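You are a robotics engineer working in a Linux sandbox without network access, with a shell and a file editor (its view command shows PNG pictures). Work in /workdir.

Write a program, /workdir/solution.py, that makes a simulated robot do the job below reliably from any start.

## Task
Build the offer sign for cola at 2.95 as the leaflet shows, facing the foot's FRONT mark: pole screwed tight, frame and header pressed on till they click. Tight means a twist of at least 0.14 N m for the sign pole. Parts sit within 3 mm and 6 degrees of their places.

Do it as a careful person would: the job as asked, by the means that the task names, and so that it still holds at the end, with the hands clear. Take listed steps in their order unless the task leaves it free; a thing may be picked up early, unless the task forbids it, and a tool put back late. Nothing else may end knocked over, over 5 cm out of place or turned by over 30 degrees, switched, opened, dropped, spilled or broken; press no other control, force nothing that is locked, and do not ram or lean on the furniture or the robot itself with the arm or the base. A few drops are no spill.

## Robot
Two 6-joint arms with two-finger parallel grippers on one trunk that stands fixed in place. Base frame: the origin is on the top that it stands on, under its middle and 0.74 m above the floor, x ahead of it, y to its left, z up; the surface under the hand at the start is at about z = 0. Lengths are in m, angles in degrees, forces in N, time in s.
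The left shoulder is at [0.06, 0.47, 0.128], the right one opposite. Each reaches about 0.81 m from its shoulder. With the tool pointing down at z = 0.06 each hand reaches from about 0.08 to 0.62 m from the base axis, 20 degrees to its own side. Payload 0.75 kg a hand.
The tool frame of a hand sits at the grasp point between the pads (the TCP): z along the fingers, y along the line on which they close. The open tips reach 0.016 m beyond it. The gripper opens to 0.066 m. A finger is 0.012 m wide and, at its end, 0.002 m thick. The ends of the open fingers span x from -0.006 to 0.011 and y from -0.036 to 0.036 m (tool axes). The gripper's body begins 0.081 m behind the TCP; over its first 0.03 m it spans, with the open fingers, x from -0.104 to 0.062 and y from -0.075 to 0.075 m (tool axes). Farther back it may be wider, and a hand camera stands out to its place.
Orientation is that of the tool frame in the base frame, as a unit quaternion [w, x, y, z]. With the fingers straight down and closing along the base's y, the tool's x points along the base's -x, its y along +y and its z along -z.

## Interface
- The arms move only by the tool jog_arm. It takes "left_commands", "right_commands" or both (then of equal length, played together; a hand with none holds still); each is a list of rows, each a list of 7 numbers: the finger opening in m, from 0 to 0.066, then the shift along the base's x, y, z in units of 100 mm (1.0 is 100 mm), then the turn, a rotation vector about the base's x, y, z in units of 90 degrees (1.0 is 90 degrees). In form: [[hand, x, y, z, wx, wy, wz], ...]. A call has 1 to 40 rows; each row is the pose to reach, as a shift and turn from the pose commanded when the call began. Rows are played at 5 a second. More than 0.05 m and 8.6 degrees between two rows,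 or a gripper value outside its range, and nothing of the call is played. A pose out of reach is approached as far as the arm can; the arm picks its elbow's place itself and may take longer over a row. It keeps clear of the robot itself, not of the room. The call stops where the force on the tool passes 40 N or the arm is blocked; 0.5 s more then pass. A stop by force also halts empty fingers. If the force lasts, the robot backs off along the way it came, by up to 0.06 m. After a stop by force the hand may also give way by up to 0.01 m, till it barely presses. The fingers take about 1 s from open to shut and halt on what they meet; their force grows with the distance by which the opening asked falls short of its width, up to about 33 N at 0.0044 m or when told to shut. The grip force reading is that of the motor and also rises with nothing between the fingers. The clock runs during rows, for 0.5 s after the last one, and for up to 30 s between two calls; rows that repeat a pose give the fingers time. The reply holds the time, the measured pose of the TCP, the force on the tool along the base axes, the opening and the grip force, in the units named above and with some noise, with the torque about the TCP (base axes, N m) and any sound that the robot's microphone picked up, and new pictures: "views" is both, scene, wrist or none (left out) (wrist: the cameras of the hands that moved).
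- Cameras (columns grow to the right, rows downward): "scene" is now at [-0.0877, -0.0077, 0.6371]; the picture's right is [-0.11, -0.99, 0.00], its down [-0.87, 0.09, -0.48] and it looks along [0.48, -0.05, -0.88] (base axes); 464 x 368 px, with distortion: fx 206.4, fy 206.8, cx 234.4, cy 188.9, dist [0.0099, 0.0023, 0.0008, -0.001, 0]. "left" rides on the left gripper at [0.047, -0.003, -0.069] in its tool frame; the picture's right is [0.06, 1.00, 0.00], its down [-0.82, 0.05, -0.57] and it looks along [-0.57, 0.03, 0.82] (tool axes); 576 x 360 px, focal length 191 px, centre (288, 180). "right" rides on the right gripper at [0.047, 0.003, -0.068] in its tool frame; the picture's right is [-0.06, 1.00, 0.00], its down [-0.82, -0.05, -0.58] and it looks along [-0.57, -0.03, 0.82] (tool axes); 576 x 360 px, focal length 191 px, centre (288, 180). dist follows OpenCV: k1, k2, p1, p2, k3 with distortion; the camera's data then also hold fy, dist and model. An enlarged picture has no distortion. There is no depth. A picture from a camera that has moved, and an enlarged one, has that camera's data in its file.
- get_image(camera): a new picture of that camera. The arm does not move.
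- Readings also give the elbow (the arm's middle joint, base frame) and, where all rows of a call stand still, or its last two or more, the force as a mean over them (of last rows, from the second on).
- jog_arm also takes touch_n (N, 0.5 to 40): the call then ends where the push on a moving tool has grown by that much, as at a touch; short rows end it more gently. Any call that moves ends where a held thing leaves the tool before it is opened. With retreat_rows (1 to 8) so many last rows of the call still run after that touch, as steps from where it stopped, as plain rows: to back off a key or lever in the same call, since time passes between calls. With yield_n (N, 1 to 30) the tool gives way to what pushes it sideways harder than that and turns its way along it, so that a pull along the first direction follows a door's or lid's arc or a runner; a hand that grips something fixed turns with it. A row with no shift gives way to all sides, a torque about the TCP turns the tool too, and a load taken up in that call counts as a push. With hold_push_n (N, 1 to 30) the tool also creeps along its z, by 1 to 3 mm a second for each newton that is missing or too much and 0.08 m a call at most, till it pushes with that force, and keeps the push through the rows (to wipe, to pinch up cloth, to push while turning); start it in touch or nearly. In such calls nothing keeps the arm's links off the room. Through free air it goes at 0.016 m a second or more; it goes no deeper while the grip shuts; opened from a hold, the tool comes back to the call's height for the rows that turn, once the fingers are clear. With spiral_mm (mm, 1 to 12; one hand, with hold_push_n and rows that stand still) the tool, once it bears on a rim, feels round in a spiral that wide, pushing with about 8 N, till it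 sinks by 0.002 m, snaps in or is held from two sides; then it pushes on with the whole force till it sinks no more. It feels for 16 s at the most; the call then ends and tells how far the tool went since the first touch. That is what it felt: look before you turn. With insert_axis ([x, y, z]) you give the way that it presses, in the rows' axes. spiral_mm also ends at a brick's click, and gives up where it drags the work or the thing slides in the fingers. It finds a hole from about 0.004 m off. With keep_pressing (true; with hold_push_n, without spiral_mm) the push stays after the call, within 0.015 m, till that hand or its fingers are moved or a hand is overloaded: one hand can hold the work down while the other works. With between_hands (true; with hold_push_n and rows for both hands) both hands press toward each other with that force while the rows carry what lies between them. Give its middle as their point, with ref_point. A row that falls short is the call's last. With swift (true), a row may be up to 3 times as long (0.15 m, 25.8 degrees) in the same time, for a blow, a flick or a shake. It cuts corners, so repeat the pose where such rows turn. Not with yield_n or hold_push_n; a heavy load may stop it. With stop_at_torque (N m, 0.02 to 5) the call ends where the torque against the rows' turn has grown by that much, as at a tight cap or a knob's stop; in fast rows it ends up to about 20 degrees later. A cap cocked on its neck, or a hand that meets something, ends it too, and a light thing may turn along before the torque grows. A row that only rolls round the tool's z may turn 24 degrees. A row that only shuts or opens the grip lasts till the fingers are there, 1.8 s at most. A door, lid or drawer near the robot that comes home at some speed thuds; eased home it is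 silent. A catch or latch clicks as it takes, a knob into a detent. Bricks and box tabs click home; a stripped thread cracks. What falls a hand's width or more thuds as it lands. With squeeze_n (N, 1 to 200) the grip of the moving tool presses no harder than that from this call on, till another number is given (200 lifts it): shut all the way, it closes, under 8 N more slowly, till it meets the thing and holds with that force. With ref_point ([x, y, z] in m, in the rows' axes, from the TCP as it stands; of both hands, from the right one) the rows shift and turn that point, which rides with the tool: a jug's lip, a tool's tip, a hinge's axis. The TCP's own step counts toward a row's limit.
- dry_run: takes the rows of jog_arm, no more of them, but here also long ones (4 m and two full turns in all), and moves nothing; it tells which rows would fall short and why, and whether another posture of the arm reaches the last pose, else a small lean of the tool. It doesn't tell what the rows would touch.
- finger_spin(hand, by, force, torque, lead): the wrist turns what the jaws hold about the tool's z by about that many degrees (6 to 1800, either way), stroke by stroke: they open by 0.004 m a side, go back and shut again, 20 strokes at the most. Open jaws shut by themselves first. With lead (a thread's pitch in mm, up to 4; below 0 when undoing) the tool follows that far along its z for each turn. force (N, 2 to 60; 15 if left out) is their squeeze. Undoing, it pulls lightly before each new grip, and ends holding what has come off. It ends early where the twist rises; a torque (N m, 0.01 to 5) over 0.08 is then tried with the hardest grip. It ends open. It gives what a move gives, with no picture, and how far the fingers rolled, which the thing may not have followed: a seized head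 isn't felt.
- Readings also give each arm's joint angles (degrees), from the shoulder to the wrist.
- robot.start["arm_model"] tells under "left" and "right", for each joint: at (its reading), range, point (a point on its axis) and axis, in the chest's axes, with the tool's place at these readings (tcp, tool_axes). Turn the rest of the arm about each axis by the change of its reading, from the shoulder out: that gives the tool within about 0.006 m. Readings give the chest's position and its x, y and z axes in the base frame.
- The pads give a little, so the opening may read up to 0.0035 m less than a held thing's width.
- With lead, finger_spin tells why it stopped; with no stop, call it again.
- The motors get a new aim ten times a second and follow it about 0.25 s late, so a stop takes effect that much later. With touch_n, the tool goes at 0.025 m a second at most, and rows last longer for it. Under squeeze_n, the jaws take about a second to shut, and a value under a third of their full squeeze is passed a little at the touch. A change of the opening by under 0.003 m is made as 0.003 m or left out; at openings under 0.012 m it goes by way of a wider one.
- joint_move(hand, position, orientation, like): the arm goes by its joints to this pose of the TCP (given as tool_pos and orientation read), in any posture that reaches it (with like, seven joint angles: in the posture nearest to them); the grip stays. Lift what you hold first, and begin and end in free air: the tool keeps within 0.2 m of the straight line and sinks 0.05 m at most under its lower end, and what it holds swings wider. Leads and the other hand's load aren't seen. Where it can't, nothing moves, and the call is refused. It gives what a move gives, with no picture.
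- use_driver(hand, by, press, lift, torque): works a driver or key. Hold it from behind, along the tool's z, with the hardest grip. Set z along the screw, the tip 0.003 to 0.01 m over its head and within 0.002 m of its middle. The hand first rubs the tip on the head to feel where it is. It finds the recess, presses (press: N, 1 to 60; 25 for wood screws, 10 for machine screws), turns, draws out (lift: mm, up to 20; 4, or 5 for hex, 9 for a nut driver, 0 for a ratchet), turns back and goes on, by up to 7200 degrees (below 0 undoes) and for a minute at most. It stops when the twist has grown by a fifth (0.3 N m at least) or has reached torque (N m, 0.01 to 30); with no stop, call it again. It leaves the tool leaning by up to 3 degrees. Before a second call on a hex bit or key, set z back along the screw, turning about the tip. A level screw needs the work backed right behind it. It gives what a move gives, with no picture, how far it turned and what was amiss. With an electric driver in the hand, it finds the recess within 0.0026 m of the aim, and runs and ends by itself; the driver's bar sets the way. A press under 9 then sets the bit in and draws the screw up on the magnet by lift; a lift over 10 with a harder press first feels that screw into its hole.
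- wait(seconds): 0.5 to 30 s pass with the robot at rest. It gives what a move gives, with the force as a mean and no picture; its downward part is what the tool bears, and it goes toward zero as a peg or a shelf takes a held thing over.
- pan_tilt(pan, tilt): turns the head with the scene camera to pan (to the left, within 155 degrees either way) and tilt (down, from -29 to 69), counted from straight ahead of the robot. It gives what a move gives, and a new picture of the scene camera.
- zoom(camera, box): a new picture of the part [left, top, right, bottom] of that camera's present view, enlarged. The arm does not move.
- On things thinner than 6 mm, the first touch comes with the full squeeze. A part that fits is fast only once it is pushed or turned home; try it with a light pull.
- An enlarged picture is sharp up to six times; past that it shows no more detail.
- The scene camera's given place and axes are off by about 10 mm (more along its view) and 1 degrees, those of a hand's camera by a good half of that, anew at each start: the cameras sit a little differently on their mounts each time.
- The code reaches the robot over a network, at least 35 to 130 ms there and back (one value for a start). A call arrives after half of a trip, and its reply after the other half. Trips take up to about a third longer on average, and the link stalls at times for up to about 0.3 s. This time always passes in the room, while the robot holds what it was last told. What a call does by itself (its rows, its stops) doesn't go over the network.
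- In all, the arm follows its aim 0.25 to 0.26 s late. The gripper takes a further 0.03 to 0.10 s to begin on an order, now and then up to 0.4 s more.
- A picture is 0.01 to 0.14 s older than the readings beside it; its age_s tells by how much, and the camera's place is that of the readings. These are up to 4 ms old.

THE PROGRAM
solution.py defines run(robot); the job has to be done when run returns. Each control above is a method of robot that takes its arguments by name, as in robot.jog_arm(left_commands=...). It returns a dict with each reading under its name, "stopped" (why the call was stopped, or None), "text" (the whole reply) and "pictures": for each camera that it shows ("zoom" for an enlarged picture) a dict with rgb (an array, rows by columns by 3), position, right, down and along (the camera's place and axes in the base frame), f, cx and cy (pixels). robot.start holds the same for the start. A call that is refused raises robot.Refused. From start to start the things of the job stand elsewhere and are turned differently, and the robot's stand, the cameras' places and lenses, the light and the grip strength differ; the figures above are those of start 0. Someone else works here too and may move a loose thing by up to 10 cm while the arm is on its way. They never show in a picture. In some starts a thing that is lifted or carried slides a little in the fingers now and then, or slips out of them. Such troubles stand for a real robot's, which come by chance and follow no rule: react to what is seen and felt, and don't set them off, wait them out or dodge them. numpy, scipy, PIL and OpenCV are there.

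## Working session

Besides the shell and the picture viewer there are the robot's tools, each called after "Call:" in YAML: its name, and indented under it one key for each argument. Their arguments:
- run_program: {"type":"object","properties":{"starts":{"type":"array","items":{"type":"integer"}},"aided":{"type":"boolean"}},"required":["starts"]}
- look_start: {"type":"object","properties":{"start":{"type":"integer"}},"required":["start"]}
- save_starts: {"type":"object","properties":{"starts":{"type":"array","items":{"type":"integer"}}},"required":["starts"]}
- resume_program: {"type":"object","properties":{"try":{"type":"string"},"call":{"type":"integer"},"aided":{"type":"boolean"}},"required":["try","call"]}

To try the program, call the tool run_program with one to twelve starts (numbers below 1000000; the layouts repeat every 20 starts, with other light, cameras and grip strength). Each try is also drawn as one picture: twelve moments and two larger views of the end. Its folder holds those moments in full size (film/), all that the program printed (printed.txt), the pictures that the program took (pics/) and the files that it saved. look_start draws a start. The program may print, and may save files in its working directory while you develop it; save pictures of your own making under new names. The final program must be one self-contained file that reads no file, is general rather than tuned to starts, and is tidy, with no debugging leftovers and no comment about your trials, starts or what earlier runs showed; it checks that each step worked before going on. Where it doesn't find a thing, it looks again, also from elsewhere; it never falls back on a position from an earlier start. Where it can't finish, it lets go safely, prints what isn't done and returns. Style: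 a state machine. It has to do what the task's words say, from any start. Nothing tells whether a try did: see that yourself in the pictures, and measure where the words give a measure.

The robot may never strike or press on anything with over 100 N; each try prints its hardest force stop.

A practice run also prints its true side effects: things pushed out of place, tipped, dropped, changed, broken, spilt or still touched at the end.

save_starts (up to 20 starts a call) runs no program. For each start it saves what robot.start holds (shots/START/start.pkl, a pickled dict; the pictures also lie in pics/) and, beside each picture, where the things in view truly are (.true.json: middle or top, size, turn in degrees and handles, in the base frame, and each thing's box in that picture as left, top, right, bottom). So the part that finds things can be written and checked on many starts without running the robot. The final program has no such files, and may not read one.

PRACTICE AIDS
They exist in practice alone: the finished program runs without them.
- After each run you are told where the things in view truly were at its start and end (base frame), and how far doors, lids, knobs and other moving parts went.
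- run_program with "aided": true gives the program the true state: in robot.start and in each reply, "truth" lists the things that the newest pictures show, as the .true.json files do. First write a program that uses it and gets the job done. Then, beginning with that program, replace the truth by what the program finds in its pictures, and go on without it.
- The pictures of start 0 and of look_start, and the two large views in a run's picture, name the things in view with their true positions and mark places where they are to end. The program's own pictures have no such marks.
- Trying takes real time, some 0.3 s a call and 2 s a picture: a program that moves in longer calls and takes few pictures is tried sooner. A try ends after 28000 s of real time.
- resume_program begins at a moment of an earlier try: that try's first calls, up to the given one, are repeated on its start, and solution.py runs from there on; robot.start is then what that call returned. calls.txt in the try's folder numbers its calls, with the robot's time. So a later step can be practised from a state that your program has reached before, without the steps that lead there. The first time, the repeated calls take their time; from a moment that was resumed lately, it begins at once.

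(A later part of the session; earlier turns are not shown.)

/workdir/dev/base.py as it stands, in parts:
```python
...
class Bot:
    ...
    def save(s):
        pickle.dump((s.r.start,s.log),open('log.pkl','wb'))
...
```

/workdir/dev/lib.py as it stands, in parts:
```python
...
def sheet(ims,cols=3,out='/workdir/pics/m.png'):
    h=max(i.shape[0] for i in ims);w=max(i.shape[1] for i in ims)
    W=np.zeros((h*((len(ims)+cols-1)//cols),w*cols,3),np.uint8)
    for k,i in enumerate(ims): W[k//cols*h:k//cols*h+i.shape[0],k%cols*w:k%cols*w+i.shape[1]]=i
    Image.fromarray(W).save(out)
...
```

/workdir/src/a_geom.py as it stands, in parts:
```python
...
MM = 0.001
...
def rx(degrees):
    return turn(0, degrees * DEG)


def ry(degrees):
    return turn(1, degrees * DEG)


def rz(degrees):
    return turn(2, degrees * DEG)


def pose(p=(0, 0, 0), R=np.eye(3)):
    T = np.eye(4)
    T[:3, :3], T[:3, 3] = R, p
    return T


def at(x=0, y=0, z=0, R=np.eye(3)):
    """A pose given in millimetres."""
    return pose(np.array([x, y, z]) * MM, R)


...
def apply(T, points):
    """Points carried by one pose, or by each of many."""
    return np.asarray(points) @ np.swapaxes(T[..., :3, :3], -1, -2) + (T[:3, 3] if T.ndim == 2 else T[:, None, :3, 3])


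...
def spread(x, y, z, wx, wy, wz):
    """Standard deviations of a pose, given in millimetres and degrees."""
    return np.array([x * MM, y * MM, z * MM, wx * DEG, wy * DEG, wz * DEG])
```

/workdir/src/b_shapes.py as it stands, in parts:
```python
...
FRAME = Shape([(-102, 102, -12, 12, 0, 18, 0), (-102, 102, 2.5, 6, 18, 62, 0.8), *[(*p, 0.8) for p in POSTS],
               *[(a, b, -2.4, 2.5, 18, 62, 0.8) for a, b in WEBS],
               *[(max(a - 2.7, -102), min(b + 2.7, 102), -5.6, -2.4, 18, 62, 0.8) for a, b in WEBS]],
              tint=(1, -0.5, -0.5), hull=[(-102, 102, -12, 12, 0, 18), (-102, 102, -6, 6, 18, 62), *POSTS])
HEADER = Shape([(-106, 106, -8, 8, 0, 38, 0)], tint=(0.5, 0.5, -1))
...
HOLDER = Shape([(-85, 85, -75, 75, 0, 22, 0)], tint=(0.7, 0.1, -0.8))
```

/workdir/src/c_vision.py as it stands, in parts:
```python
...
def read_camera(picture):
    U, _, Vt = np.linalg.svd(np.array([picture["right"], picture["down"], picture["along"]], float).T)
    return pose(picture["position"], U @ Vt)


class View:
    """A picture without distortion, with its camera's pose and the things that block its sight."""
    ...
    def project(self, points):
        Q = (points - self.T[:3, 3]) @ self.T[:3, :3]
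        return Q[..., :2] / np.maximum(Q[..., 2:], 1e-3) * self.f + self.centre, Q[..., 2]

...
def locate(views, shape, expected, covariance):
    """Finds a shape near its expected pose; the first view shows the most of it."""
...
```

```bash
cd /workdir; cat runs/020_start6/printed.txt
```

```text
== far z only
   [  1.4   -1.2  -12.5    2.69   0.6   -0.31] joints [-0.3   2.82 -2.45  0.95  2.23  0.26] lag [0. 0. 0. 0. 0. 0.]
   [ 0.1  -0.5   0.4  -0.05 -0.25  0.16] joints [-0.09 -0.02 -0.05  0.19 -0.11 -0.21] lag [ 0.3  -2.82  2.45 -0.95 -2.23 -0.26]
   [-0.1  -1.4  -1.1  -0.22 -0.06  0.13] joints [-0.07  0.04  0.15 -0.07 -0.41 -0.21] lag [ 0.36 -2.8   2.49 -1.08 -2.16 -0.11]
   [-0.95  0.48  0.17 -0.03  0.11  0.13] joints [-0.02 -0.26  0.42 -0.11 -0.12 -0.17] lag [ 0.41 -2.83  2.38 -1.03 -1.87  0.04]
   [-0.2   1.19  0.85 -0.11 -0.03  0.13] joints [ 0.07 -0.44  0.6  -0.03 -0.26 -0.07] lag [ 0.42 -2.65  2.09 -0.96 -1.78  0.16]
   [ 0.44 -0.48 -0.56 -0.03  0.11  0.13] joints [ 0.06  0.22 -0.26 -0.11  0.08 -0.1 ] lag [ 0.38 -2.34  1.67 -0.93 -1.6   0.21]
== far joint 4 rows
   [ 2.1   1.3   1.6   1.23 -0.62 -0.09] joints [-0.19  1.04 -2.13  1.22  1.8   0.22] lag [0. 0. 0. 0. 0. 0.]
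   [-0.2   0.1  -1.2   0.08  0.14 -0.09] joints [ 0.02  0.01  0.22 -0.08 -0.09  0.09] lag [ 0.19 -1.04  2.13 -1.22 -1.8  -0.22]
   [-0.9  -0.4  -0.8   0.11  0.03  0.02] joints [-0.12  0.02  0.13  0.03 -0.03 -0.13] lag [ 0.17 -1.05  1.97 -1.17 -1.74 -0.29]
   [ 0.01 -0.33 -1.35 -0.08 -0.14  0.13] joints [-0.05 -0.19  0.59  0.08 -0.55 -0.16] lag [ 0.26 -1.06  1.88 -1.19 -1.71 -0.2 ]
   [-0.36  1.16  0.18 -0.17  0.19  0.02] joints [ 0.13 -0.44  0.73 -0.26 -0.33  0.06] lag [ 0.29 -0.93  1.47 -1.25 -1.33 -0.08]
   [ 0.1  -0.44  0.09  0.22  0.06  0.13] joints [-0.04  0.43 -0.77  0.07  0.56 -0.15] lag [ 0.2  -0.62  0.96 -1.06 -1.1  -0.12]
== far joint 8 rows
   [ 2.1   1.7  -0.3   1.23 -0.62 -0.09] joints [-0.16  0.74 -1.22  1.22  1.2   0.23] lag [0. 0. 0. 0. 0. 0.]
   [-0.7  -0.3  -1.1   0.35  0.45 -0.09] joints [-0.01  0.53 -0.7  -0.2   0.71  0.04] lag [ 0.16 -0.74  1.22 -1.22 -1.2  -0.23]
   [-0.9  -1.    1.8  -0.27 -0.31  0.13] joints [-0.19 -0.2  -0.01  0.12 -0.19 -0.29] lag [ 0.17 -1.11  1.71 -1.08 -1.7  -0.26]
   [ 0.98 -0.04 -2.31  0.11  0.03 -0.09] joints [ 0.08  0.14  0.22  0.03 -0.24  0.18] lag [ 0.3  -0.97  1.72 -1.17 -1.56 -0.06]
   [ 0.58  0.51  1.29 -0.25  0.05  0.38] joints [ 0.16 -0.16  0.02 -0.18 -0.05 -0.27] lag [ 0.25 -1.06  1.56 -1.19 -1.39 -0.18]
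   [-0.49 -0.51 -0.73  0.08  0.14 -0.34] joints [-0.05  0.18 -0.16 -0.08  0.13  0.28] lag [ 0.14 -0.95  1.55 -1.06 -1.36  0.01]
== far joint2 4 rows
   [ 1.3   1.8  -0.4   1.17 -0.4   0.02] joints [-0.15  0.63 -1.02  0.99  1.17  0.08] lag [0. 0. 0. 0. 0. 0.]
   [-0.7   1.1  -2.1   0.52  0.26  0.02] joints [-0.02  0.08  0.28  0.06  0.22 -0.03] lag [ 0.15 -0.63  1.02 -0.99 -1.17 -0.08]
   [ 0.1  -0.4   0.6   0.14 -0.08  0.13] joints [-0.07  0.28 -0.61  0.15  0.4  -0.16] lag [ 0.16 -0.69  0.82 -1.03 -1.33 -0.06]
   [-0.48  0.19 -0.02 -0.   -0.    0.02] joints [-0.03 -0.14  0.25  0.   -0.11 -0.05] lag [ 0.21 -0.89  1.25 -1.14 -1.61  0.05]
   [-0.92 -0.79 -0.92  0.11  0.03 -0.09] joints [-0.15  0.12 -0.03  0.03  0.02 -0.05] lag [ 0.24 -0.78  1.07 -1.14 -1.53  0.09]
   [ 0.16  0.75  0.74  0.11  0.03 -0.09] joints [ 0.05  0.   -0.15  0.04  0.26  0.15] lag [ 0.34 -0.87  1.09 -1.16 -1.54  0.12]
== mid z only
   [ 1.4  -0.3  -8.2   2.08  0.2  -0.09] joints [-0.25  1.57 -0.73  0.86  1.06 -0.12] lag [0. 0. 0. 0. 0. 0.]
   [-0.7  -0.7   0.7   0.39 -0.13 -0.09] joints [-0.27  0.27 -0.53  0.31  0.53 -0.16] lag [ 0.25 -1.57  0.73 -0.86 -1.06  0.12]
   [-1.   -0.7  -0.    0.03 -0.11 -0.09] joints [-0.21  0.   -0.    0.11 -0.03 -0.11] lag [ 0.44 -1.76  1.1  -1.08 -1.44  0.23]
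   [ 0.21  0.25  1.33 -0.47 -0.01  0.27] joints [ 0.14 -0.32  0.22 -0.23 -0.31 -0.14] lag [ 0.59 -1.76  1.1  -1.16 -1.42  0.3 ]
   [-0.11 -0.37  2.78 -0.55 -0.15  0.27] joints [ 0.03 -0.33 -0.05 -0.15 -0.18 -0.25] lag [ 0.48 -1.54  0.95 -1.   -1.2   0.4 ]
   [-0.03  0.84  4.5  -0.11 -0.03 -0.2 ] joints [ 0.07 -0.19 -0.58 -0.03  0.66  0.27] lag [ 0.46 -1.31  0.98 -0.89 -1.07  0.57]
== mid joint 4 rows
   [ 1.3   1.1   4.2   0.87 -0.6   0.02] joints [-0.21  0.33 -1.29  0.95  1.41 -0.17] lag [0. 0. 0. 0. 0. 0.]
   [ 0.5   0.4  -1.9   0.14 -0.08 -0.09] joints [ 0.02  0.02  0.33  0.14 -0.27  0.12] lag [ 0.21 -0.33  1.29 -0.95 -1.41  0.17]
   [0.3  0.2  1.   0.   0.   0.02] joints [ 0.05  0.01 -0.2   0.    0.19  0.03] lag [ 0.2  -0.35  1.05 -1.05 -1.22  0.08]
   [-1.1   0.36 -0.79 -0.14  0.08  0.16] joints [-0.04 -0.25  0.52 -0.14 -0.35 -0.2 ] lag [ 0.17 -0.35  1.19 -1.05 -1.36  0.06]
   [ 0.21 -0.19  0.18 -0.   -0.    0.02] joints [ 0.01  0.06 -0.12  0.    0.06 -0.01] lag [ 0.19 -0.17  0.83 -0.95 -1.11  0.2 ]
   [-0.08 -0.23 -0.4   0.06 -0.22 -0.09] joints [-0.13 -0.01  0.1   0.22 -0.14 -0.02] lag [ 0.19 -0.22  0.91 -0.95 -1.15  0.21]
== mid joint 8 rows
   [ 1.5   0.9   3.4   0.76 -0.63 -0.34] joints [-0.19  0.29 -1.08  0.93  1.13  0.21] lag [0. 0. 0. 0. 0. 0.]
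   [-1.4  -0.6  -0.2   0.31 -0.27  0.6 ] joints [-0.38  0.06 -0.05  0.39  0.13 -0.96] lag [ 0.19 -0.29  1.08 -0.93 -1.13 -0.21]
   [ 0.7   0.7  -0.    0.11  0.03  0.02] joints [ 0.11  0.03 -0.04  0.03  0.12  0.09] lag [ 0.45 -0.34  1.11 -1.2  -1.21  0.46]
   [-0.18 -0.33 -1.31 -0.14  0.08  0.13] joints [ 0.02 -0.03  0.3  -0.14 -0.35 -0.11] lag [ 0.38 -0.36  1.14 -1.22 -1.3   0.39]
   [-0.38  0.35 -0.29  0.25 -0.05 -0.2 ] joints [-0.1   0.04  0.    0.17  0.15  0.11] lag [ 0.36 -0.33  0.93 -1.12 -1.06  0.47]
   [ 0.95  0.63  0.78 -0.08 -0.14  0.13] joints [ 0.11 -0.11  0.01  0.08 -0.04 -0.01] lag [ 0.43 -0.36  0.93 -1.24 -1.16  0.39]
== mid joint2 4 rows
   [-0.1   2.5  -0.9   1.9  -0.44 -0.09] joints [-0.45  0.59 -0.67  1.33  1.51 -0.28] lag [0. 0. 0. 0. 0. 0.]
   [-0.4   1.8   0.2  -0.17  0.19  0.02] joints [ 0.19 -0.41  0.57 -0.25 -0.2   0.16] lag [ 0.45 -0.59  0.67 -1.33 -1.51  0.28]
   [ 0.3  -0.7   0.4  -0.28  0.16  0.27] joints [ 0.12  0.05 -0.14 -0.28 -0.06 -0.17] lag [ 0.32 -0.3   0.27 -1.15 -1.37  0.17]
   [-0.69 -0.3   0.17  0.03 -0.11  0.02] joints [-0.15 -0.04  0.02  0.11 -0.02 -0.16] lag [ 0.24 -0.33  0.37 -0.95 -1.32  0.28]
   [ 1.46 -0.06 -0.55  0.11  0.03  0.02] joints [ 0.15  0.25 -0.26  0.03  0.12  0.13] lag [ 0.34 -0.3   0.35 -1.03 -1.31  0.39]
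   [-0.65 -0.22 -0.9   0.03 -0.11  0.02] joints [-0.14 -0.06  0.26  0.11 -0.23 -0.15] lag [ 0.24 -0.47  0.53 -1.05 -1.4   0.3 ]
```

```bash
cd /workdir; cat > dev/sv.py <<'EOF'
exec(open('/workdir/dev/lib.py').read())
SV={i:pickle.load(open(glob.glob(f'/workdir/runs/01[89]_start{i}/survey.pkl')[0],'rb')) for i in range(20)}
EOF
python3 - <<'EOF'
exec(open('/workdir/dev/sv.py').read())
sheet([SV[i]['area']['rgb'] for i in range(20)],4)
print([round(SV[i]['area']['f']) for i in range(20)])
EOF
```

```text
[308, 306, 304, 306, 300, 290, 312, 292, 305, 300, 314, 300, 314, 313, 308, 308, 308, 295, 317, 310]
```

View /workdir/pics/m.png

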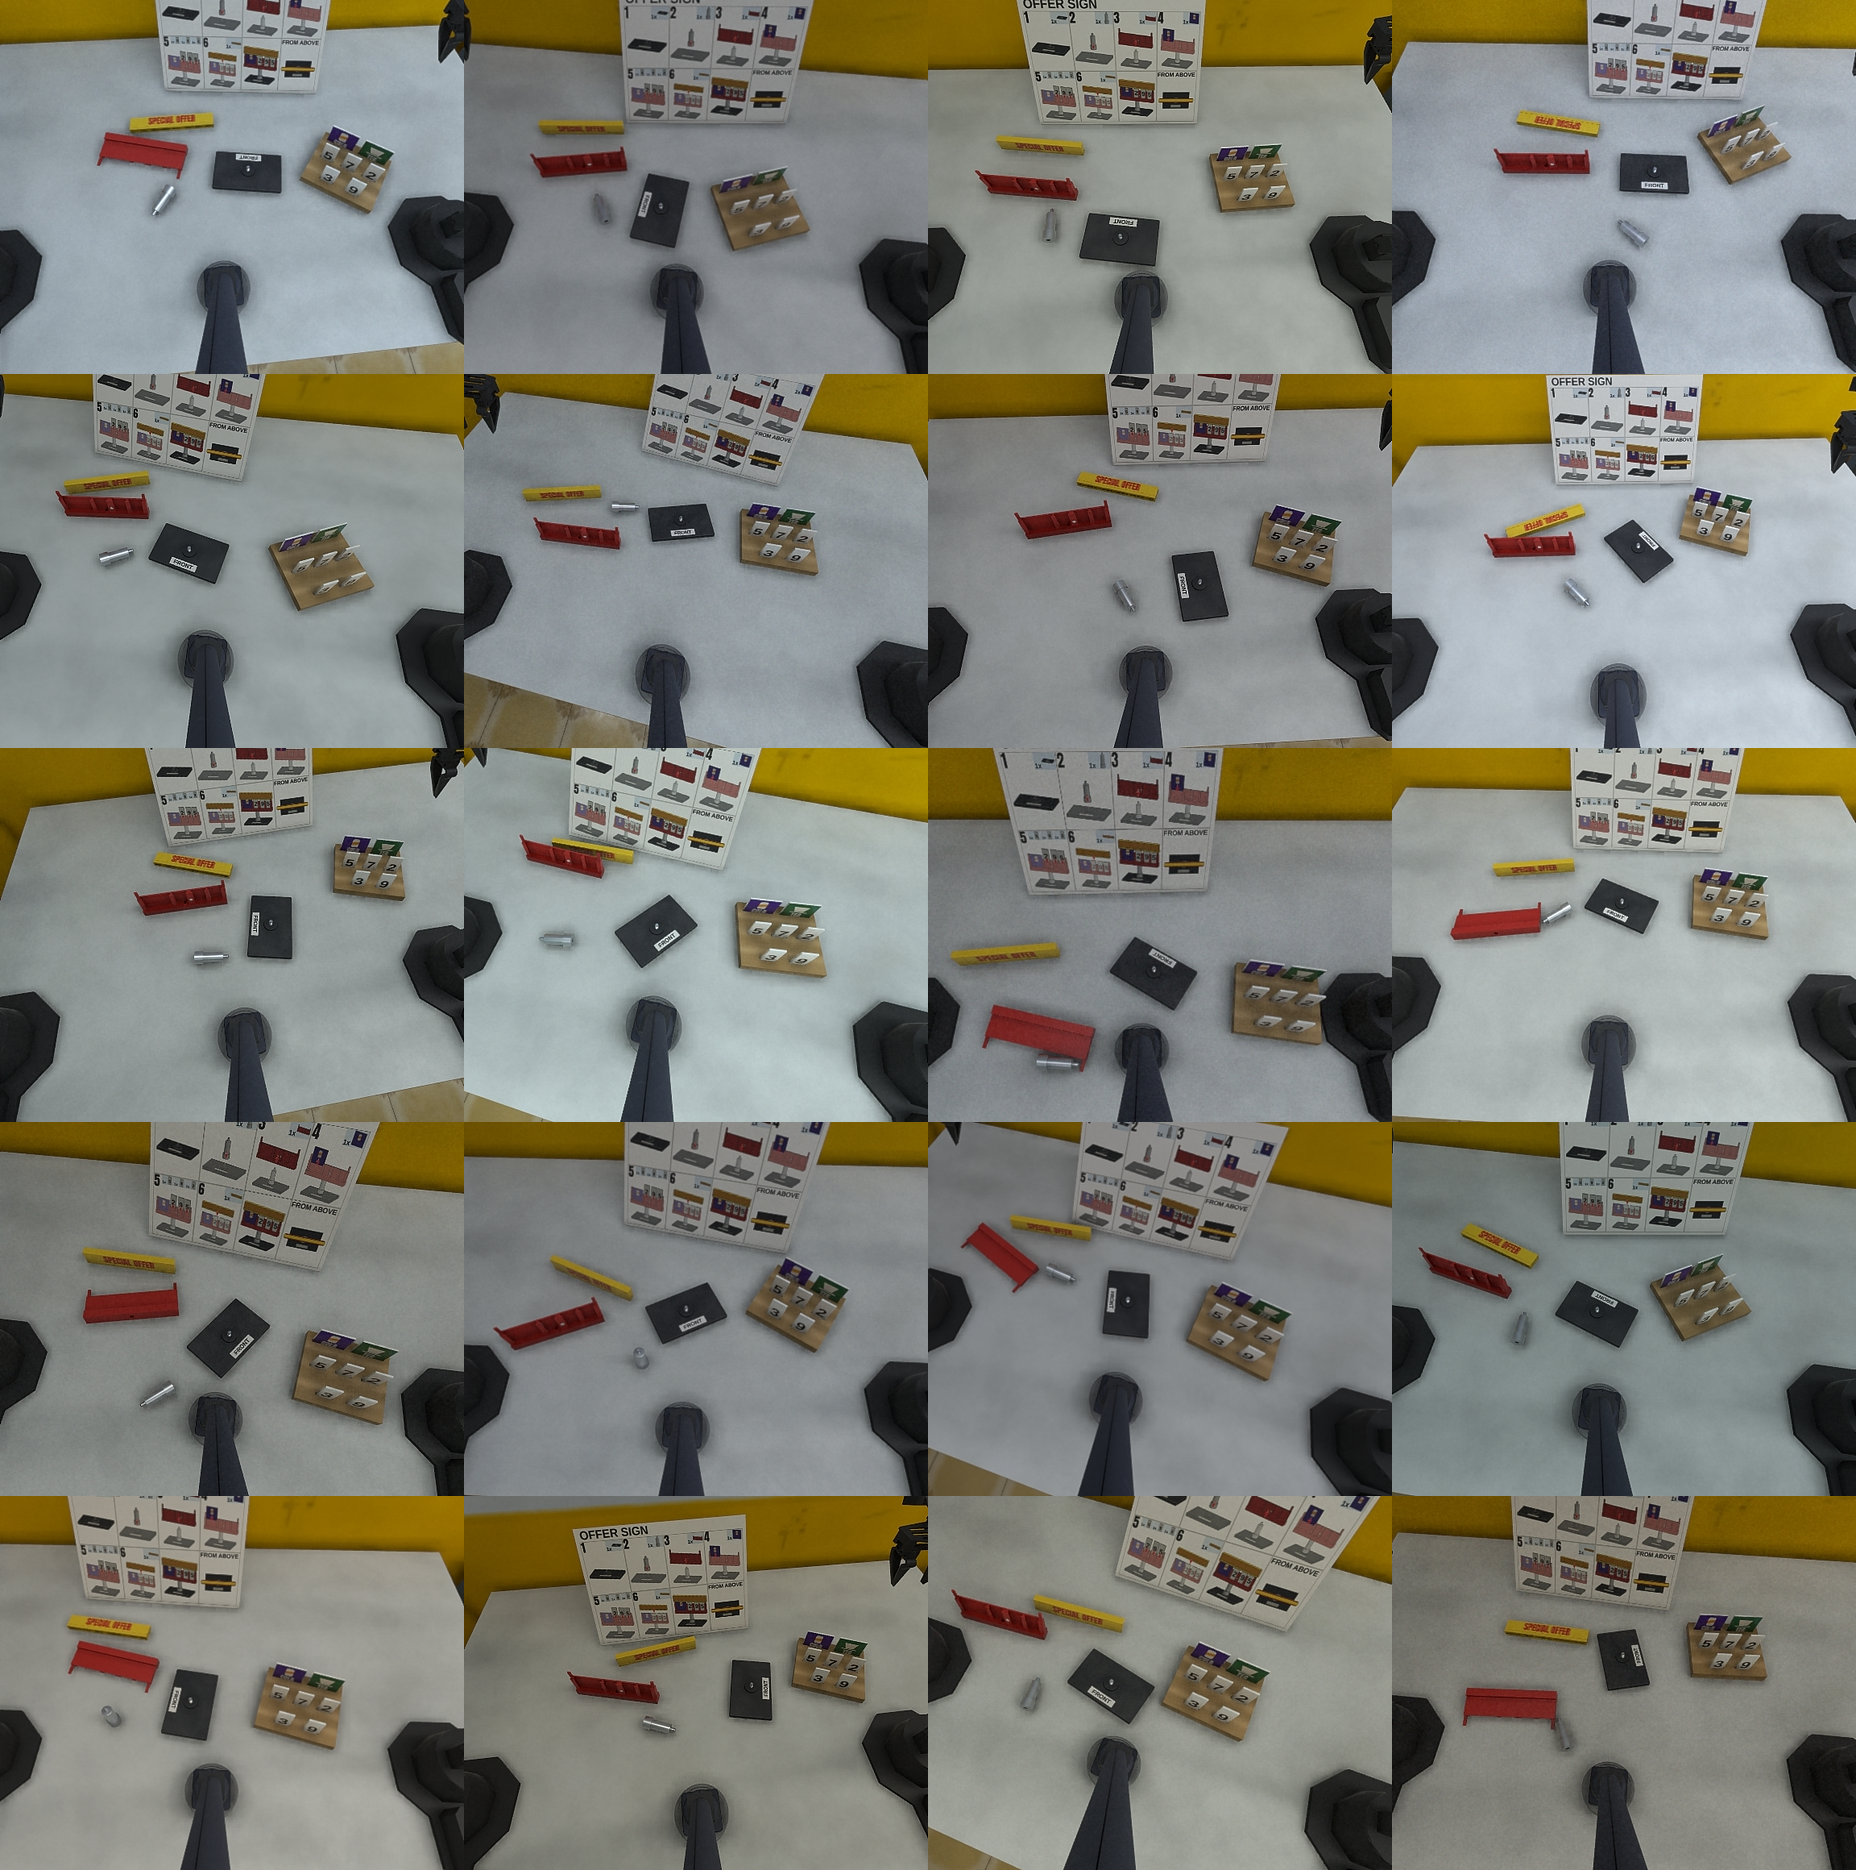

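```bash
cd /workdir; python3 - <<'EOF'
exec(open('/workdir/dev/sv.py').read())
ims=[cv2.resize(SV[i]['pole']['rgb'],None,fx=.62,fy=.62,interpolation=cv2.INTER_AREA) for i in range(20)]+[cv2.resize(SV[i]['header']['rgb'],None,fx=.62,fy=.62,interpolation=cv2.INTER_AREA) for i in (0,1,3,4,7,9,10,13,14,17)]
sheet(ims,6)
EOF
```

```text
(no output)
```

View /workdir/pics/m.png

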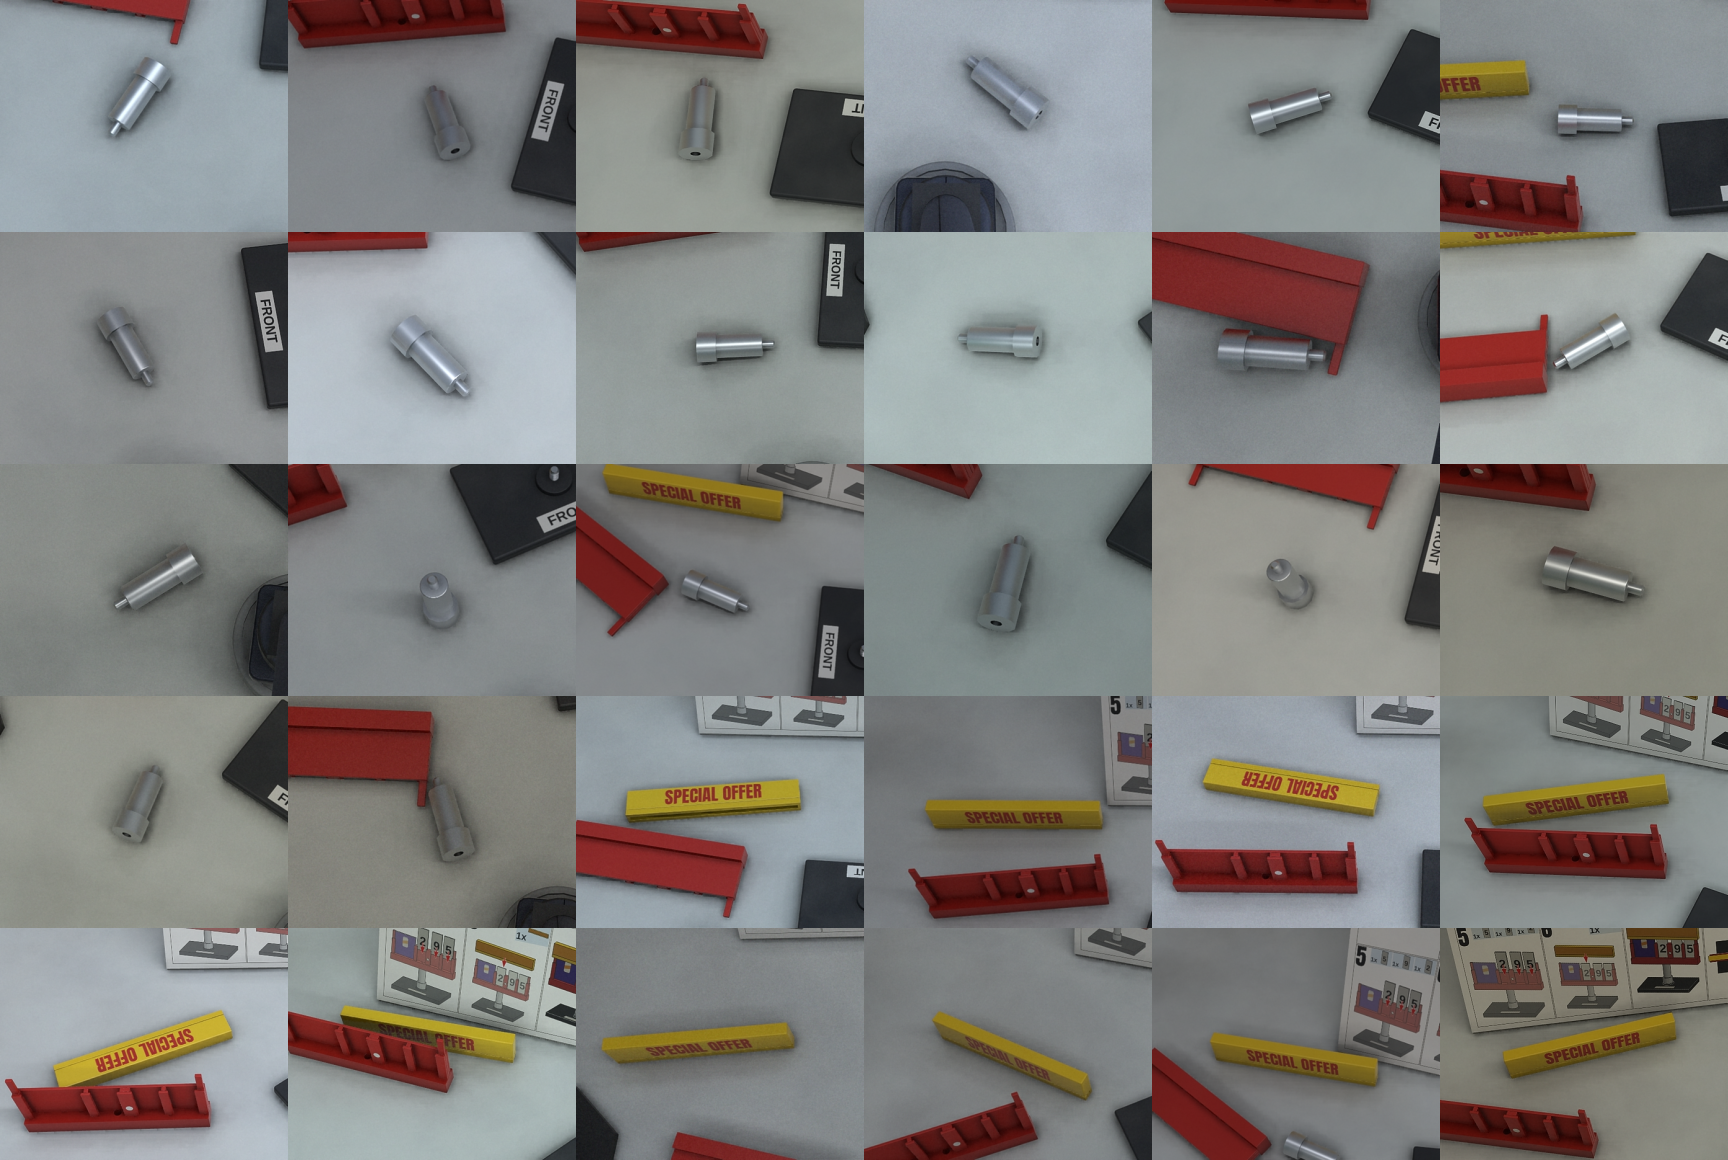

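```bash
cd /workdir; cat >> dev/sv.py <<'EOF'
def tr(i,n):
    return {t['name']:t for t in SV[i]['truth']}.get(n)
def vw(i,k):
    p=SV[i][k]; return View(p,read_camera(p))
def rect(v,T,x0,x1,z0,z1,res):
    xs=np.arange(x0,x1,res)+res/2; zs=np.arange(z1,z0,-res)-res/2
    X,Z=np.meshgrid(xs,zs)
    uv=v.project(apply(T,np.stack([X,0*X,Z],-1).reshape(-1,3)*MM))[0].reshape(*X.shape,2).astype(np.float32)
    return cv2.remap(v.rgb,uv,None,cv2.INTER_CUBIC)
EOF
python3 - <<'EOF'
exec(open('/workdir/dev/sv.py').read())
ims=[]
for i in (0,2,4,5,9,12):
    t=tr(i,'leaflet'); v=vw(i,'far')
    im=v.rgb.copy()
    T=pose([*t['centre'][:2],0],rz(t['yaw']))
    for p in itertools.product((-.21,.21),(-.0965,.0965),(0,.265)):
        u=v.project(apply(T,np.array([p])))[0][0]; cv2.circle(im,(int(u[0]),int(u[1])),2,(255,0,0),-1)
    ims.append(im)
for i in (0,2,4,5,9,12):
    t=tr(i,'leaflet'); v=vw(i,'far')
    T=pose([*t['centre'][:2],0],rz(t['yaw']))@at(0,-96.5,0,rx(-27))
    ims.append(rect(v,T,-232,232,-30,338,1))
sheet(ims,3)
EOF
```

```text
(no output)
```

View /workdir/pics/m.png

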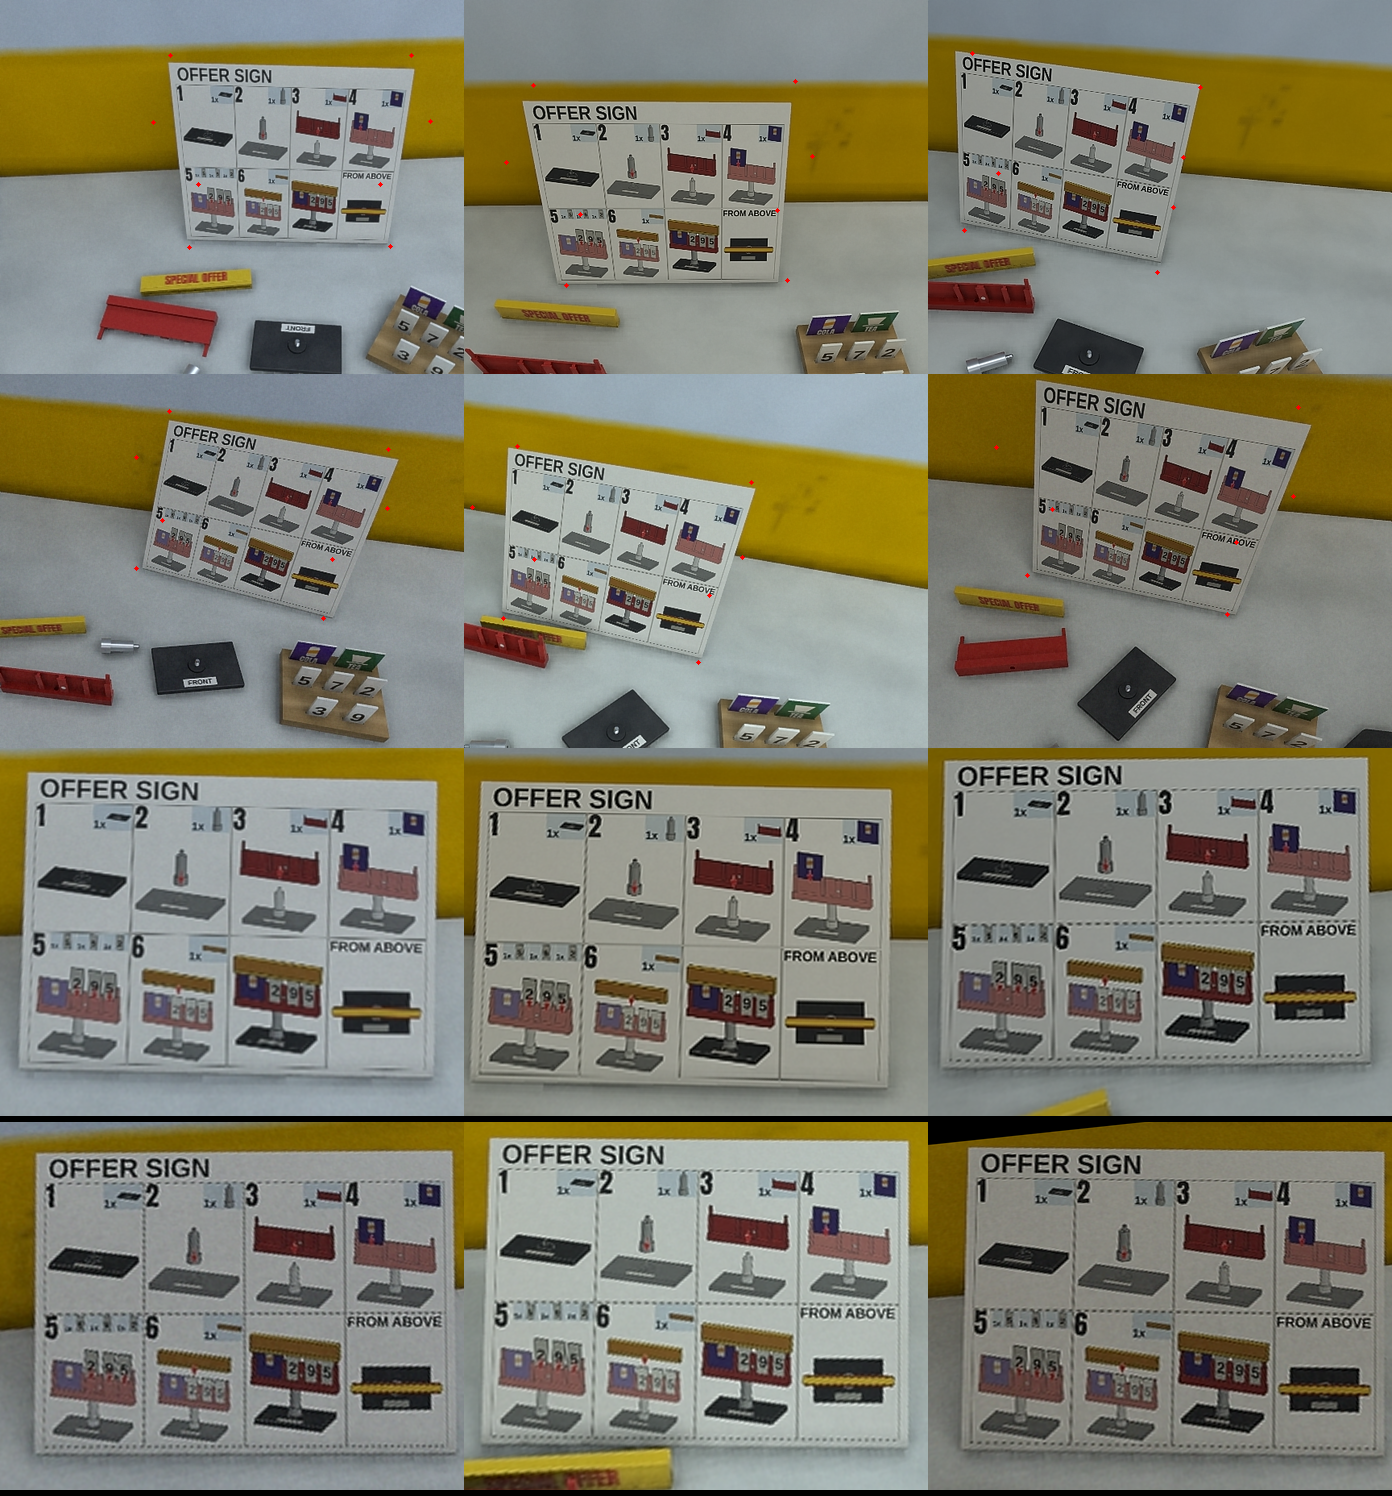

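```bash
cd /workdir; cat >> dev/sv.py <<'EOF'
NM={'foot':'sign foot','pole':'sign pole','frame':'price frame','header':'sign header','holder':'tile holder','cola':'cola tile','tea':'tea tile',**{k:f'number {k} tile' for k in('two','nine','five','three','seven')}}
def tpose(t,k):
    R=rz(t['yaw'])
    if t['tilt']>45:
        R={'pole':R@ry(95),'frame':R@rx(99),'header':R@rz(180)@rx(-90)}[k]
    return pose(t['centre'],R)@pose([0,0,-t['size'][2]/2])
def tp(i,k): return tpose(tr(i,NM[k]),k)
EOF
python3 - <<'EOF'
exec(open('/workdir/dev/sv.py').read())
cov=np.diag(spread(12,12,3,1,1,3)**2)
ims=[];H=[];D={k:[] for k in('five','seven','two','three','nine')};F=[];GR=[]
for i in range(20):
    v=vw(i,'header'); f=locate([v],HEADER,tp(i,'header'),cov)
    h=rect(v,f.T@at(0,-8,0),-106,106,0,38,.5)
    if f.quality>.6 and i!=9:H.append(h)
    if i in(0,6,8,15,16,19): GR.append(rect(v,f.T@at(0,0,0,rx(90)),-106,106,-8,8,.5))
    v=vw(i,'holder'); g=locate([v],HOLDER,tp(i,'holder'),cov)
    for k,(x,y) in dict(five=(-52,0),seven=(0,0),two=(52,0),three=(-30,-55),nine=(30,-55)).items():
        D[k].append(rect(v,g.T@at(x,y-2,10),-20,20,0,70,.5))
    v=vw(i,'frame'); e=locate([v],FRAME,tp(i,'frame'),cov)
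    if tr(i,'price frame')['tilt']<45:F.append(rect(v,e.T@at(0,-5.6,0),-106,106,0,70,.5))
    print(i,round(f.quality,2),round(g.quality,2),round(e.quality,2))
pickle.dump((H,D,F,GR),open('dev/tmp_rect.pkl','wb'))
A=np.vstack([np.hstack(D[k]) for k in D])
B=np.vstack([np.hstack([*H[:3],np.mean(H,0).astype(np.uint8)]),np.hstack([*F[:3],np.mean(F,0).astype(np.uint8)]),np.hstack(GR[:4])])
sheet([A,B],1)
EOF
```

```text
0 0.91 0.58 0.83
1 0.87 0.5 0.75
2 0.87 0.52 0.8
3 0.88 0.56 0.78
4 0.83 0.52 0.71
5 0.89 0.5 0.8
6 0.86 0.46 0.81
7 0.78 0.59 0.82
8 0.87 0.47 0.78
9 0.6 0.58 0.81
10 0.88 0.5 0.84
11 0.91 0.52 0.77
12 0.88 0.49 0.84
13 0.8 0.55 0.77
14 0.78 0.36 0.73
15 0.84 0.52 0.77
16 0.88 0.59 0.76
17 0.88 0.42 0.75
18 0.87 0.55 0.8
19 0.46 0.38 0.74
```

View /workdir/pics/m.png

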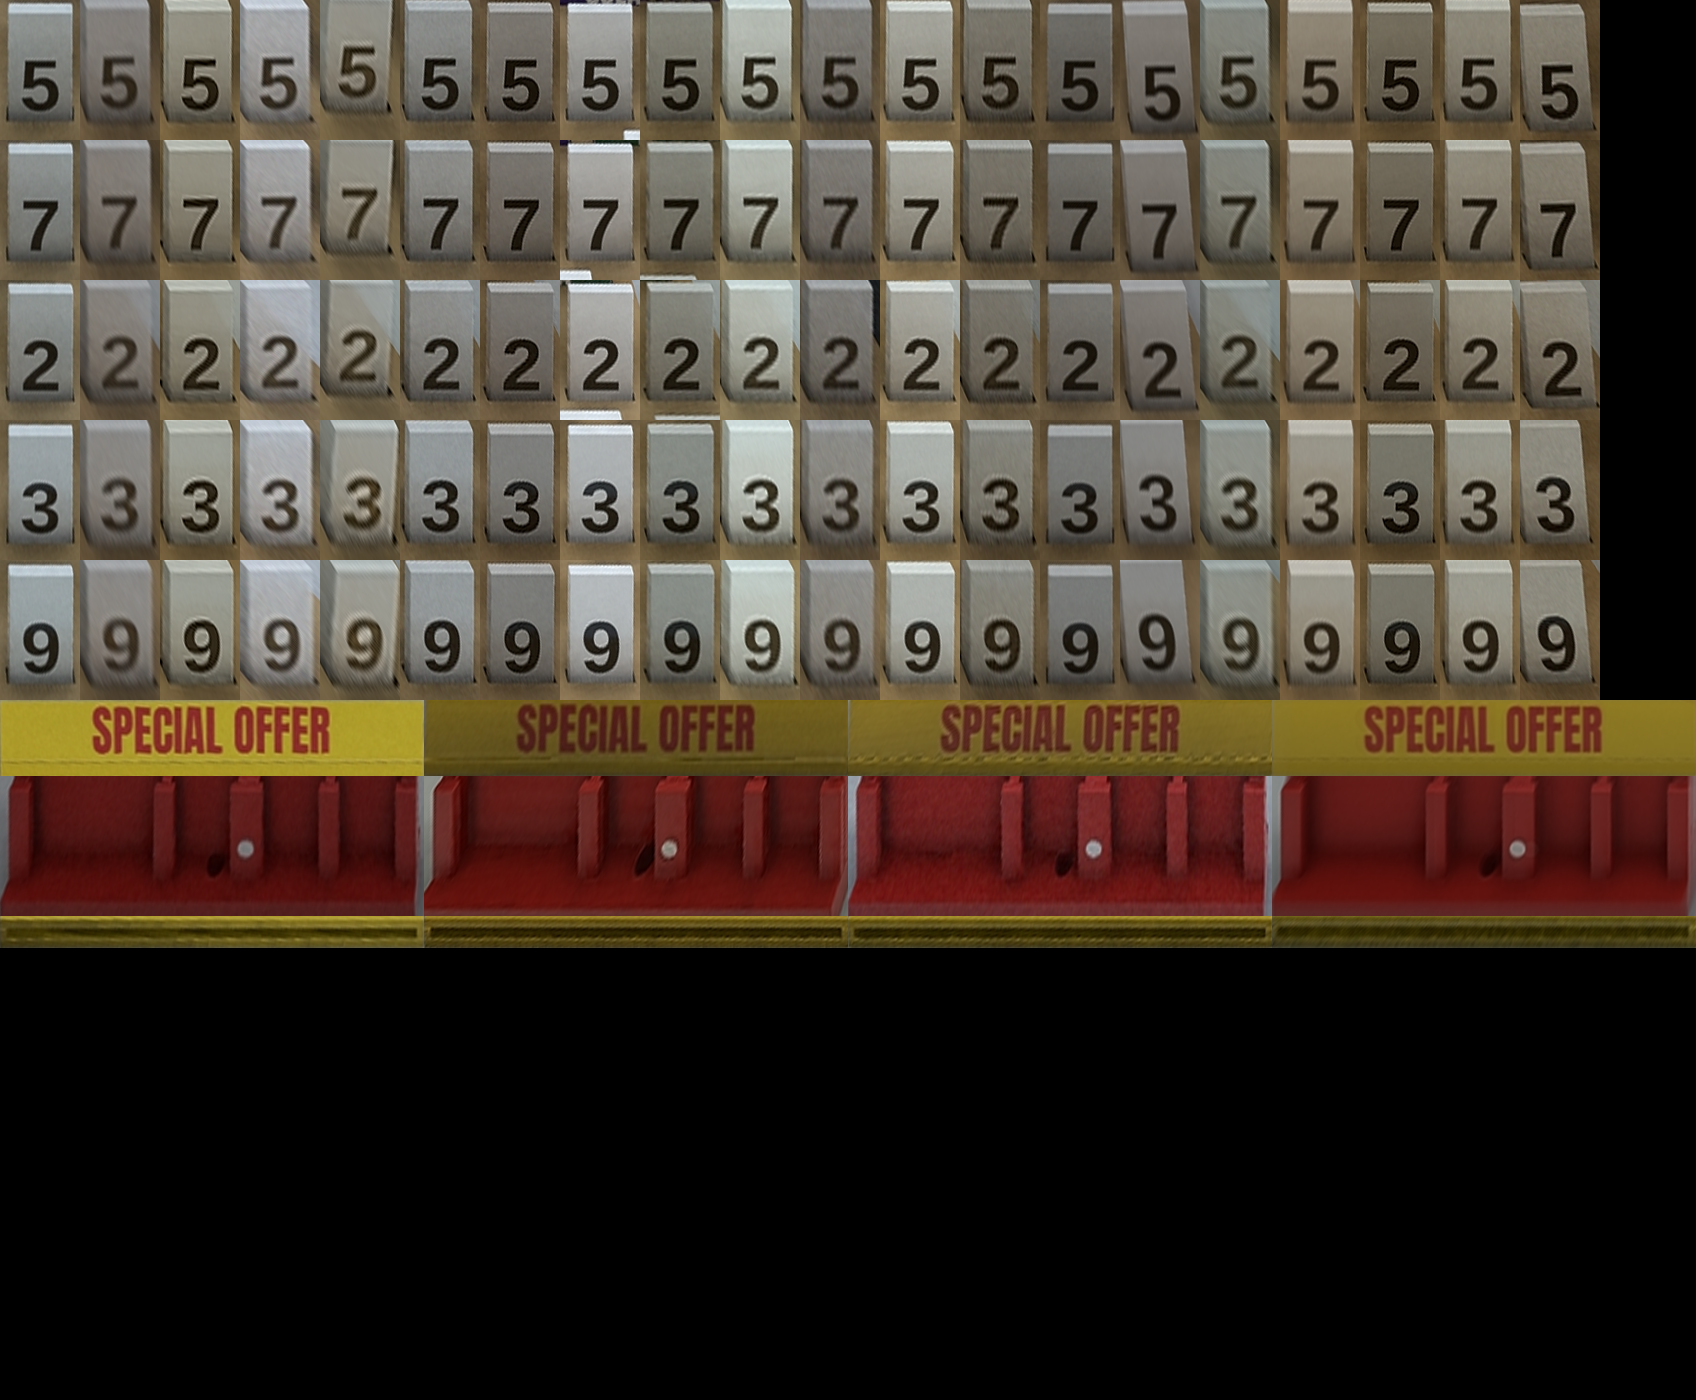

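```bash
cd /workdir; python3 - <<'EOF'
exec(open('/workdir/dev/sv.py').read())
H,D,F,GR=pickle.load(open('dev/tmp_rect.pkl','rb'))
def art(g,w,h,lv=' .+#'):
    g=cv2.resize(np.float32(g),(w,h),interpolation=cv2.INTER_AREA); lo,hi=np.percentile(g,2),np.percentile(g,85)
    k=np.clip(np.round((hi-g)/(hi-lo)*(len(lv)-1)),0,len(lv)-1).astype(int)
    return [''.join(lv[j] for j in r) for r in k]
for r in art(np.mean(H,0)[0:56,88:336,1],62,7,'.-+#'): print(r)
good=[0,2,5,6,7,8,11,17,18]
A={k:art(np.mean([D[k][i] for i in good],0)[56:116,16:64,1],8,10,'.-+#') for k in D}
for j in range(10): print(' '.join(A[k][j] for k in('two','three','five','seven','nine')))
L=[]
for i in range(20):
    t=tr(i,'leaflet')
    if t is None: continue
    v=vw(i,'far'); T=pose([*t['centre'][:2],0],rz(t['yaw']))@at(0,-96.5,0,rx(-27))
    L.append(np.float32(rect(v,T,-232,232,-30,338,1)[...,1]))
ref=L[2]; M=[]
for l in L:
    W=np.eye(3,dtype=np.float32)
    try: cc,W=cv2.findTransformECC(cv2.GaussianBlur(ref,(0,0),5),cv2.GaussianBlur(l,(0,0),5),W,cv2.MOTION_HOMOGRAPHY)
    except Exception: continue
    if cc>.8: M.append(cv2.warpPerspective(l,W,l.shape[::-1],flags=cv2.WARP_INVERSE_MAP)/np.median(l)*160)
m=np.mean(M,0); print(len(M)); Image.fromarray(np.uint8(m.clip(0,255))).resize((928,736)).save('pics/m.png')
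for r in art(m[14:314,20:436],28,20,'.-+#'): print(r)
EOF
```

```text
..............................................................
.+#+#+-###+-##++-###+-#--###--#-.....+###-+##+-###-+##+-####-.
.+#----#-+#-#+..+#-+#+#--#+#--#+....-#+-#-+#-.-#+..+#..-#++#-.
..+#+.-####-###-+#-..-#-+#-#+-#+....-#+-#-+##+-###-+##+-####..
.-+-#+-#+-.-#+..+#-+#+#-+#+#+-#+....-#+-#-+#..-#+..+#-.-#++#-.
.+#+#++#-..-##+-+#+##+#++#+##-#+--..-#++#-+#..-#+..+#+--#++#-.
..-+-.---...-+--.-+---+---.---+++-...-++-.--...+-..-++------..
...---.. ........ ..----.. .------. ........
..####+. ..+##+-. .-#+++-. .+#####. ..+##+..
.+#..+#. .+#--#+. .+#..... .....#+. .-#--++.
.....+#. ..-..+#. .+#-+-.. ....+#.. .+#..+#.
....+#-. ...-+#-. .+####+. ....#-.. .+#-.+#-
...+#-.. ...+##-. .--..+#. ...+#... .-##+##-
..+#-... .....+#- ..-..+#- ..-#+... ..----#-
.+#+---. -##-.+#- .##--##- ..-#---- --+-.+#.
-+#####- -+####+- --####-- --+#---- --####--
-------- ---+++-- -------- -------- ---++---
13
----------------------------
----------------------------
------------...............-
-......-...................-
-...----...----...-++....++-
.........................---
..............+--....++....-
.--.......-...#####-.#+....-
-#####-..--....--++--+++++.-
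..--+-.-++---...-.....---+.-
.......---++-..----..---...-
..............---++..--++-.-
+.------............--..-..-
-.....--...----............-
...--..---...-+++++-.......-
-+--+-.--+++--##+++-.......-
-+++++.-+---.-##+++-.####+.-
--++++.-++--...-+++--+++++.-
..-......---..-++--..++++-.-
-++++-..----..+++##........-
```

View /workdir/pics/m.png

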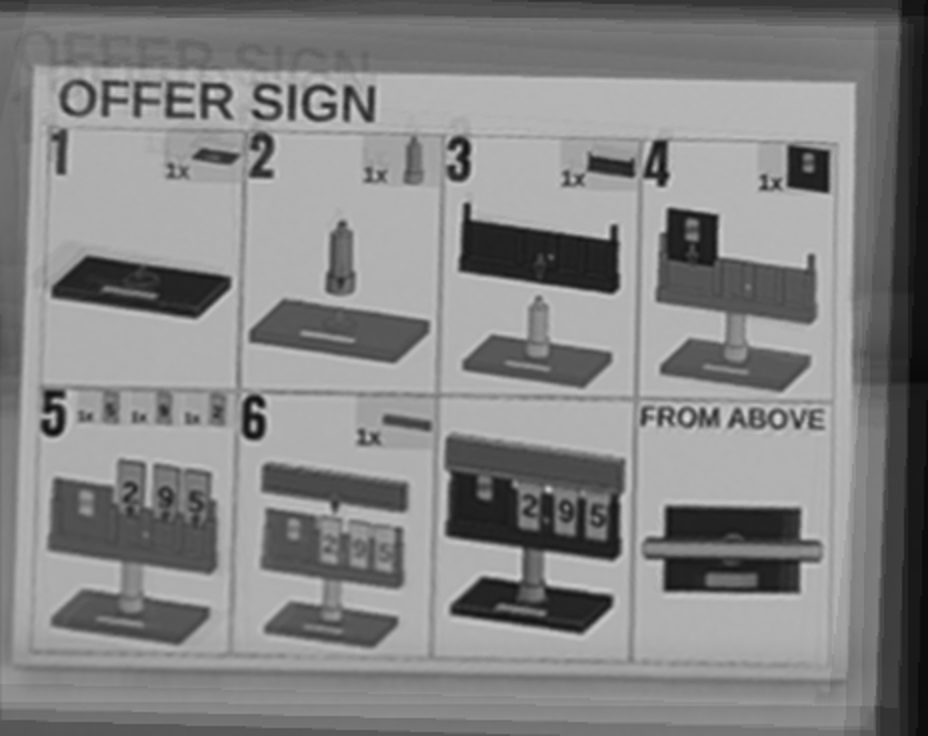

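```bash
cd /workdir; python3 - <<'EOF'
import cv2,numpy as np
from PIL import Image
m=np.float32(Image.open('pics/m.png'))
W=cv2.getPerspectiveTransform(np.float32([(35,66),(856,82),(842,680),(13,665)]),np.float32([(0,0),(420,0),(420,300),(0,300)]))
g=cv2.warpPerspective(m,W,(420,300))
def art(g,w,h,lv='.-+#'):
    g=cv2.resize(np.float32(g),(w,h),interpolation=cv2.INTER_AREA); lo,hi=np.percentile(g,2),np.percentile(g,85)
    k=np.clip(np.round((hi-g)/(hi-lo)*(len(lv)-1)),0,len(lv)-1).astype(int)
    return [''.join(lv[j] for j in r) for r in k]
for r in art(g,28,20): print(r)
EOF
```

```text
.----------.................
.-----------................
--...---....--+....--+...-+.
.....---...----...----...-+-
..............-......-+-....
..........-...-###++.-#-....
.-++--....+...-+####.-++++-.
.#####+...-........-.--++++.
....--.-+++++-...-..........
........-----..++++-..++++-.
.................--....---..
-------+-...--.......------.
.-.....-...-..-++---........
...---..++---.+##+++-.......
.+++++-.----+.+##+++-.++++-.
.++++++.-+---.-++###--++++-.
.---+++.-++++....-...-####+.
..---.....-....##+#+..----..
.-++++-.-++++..---+-........
--.---.....--..............-
```

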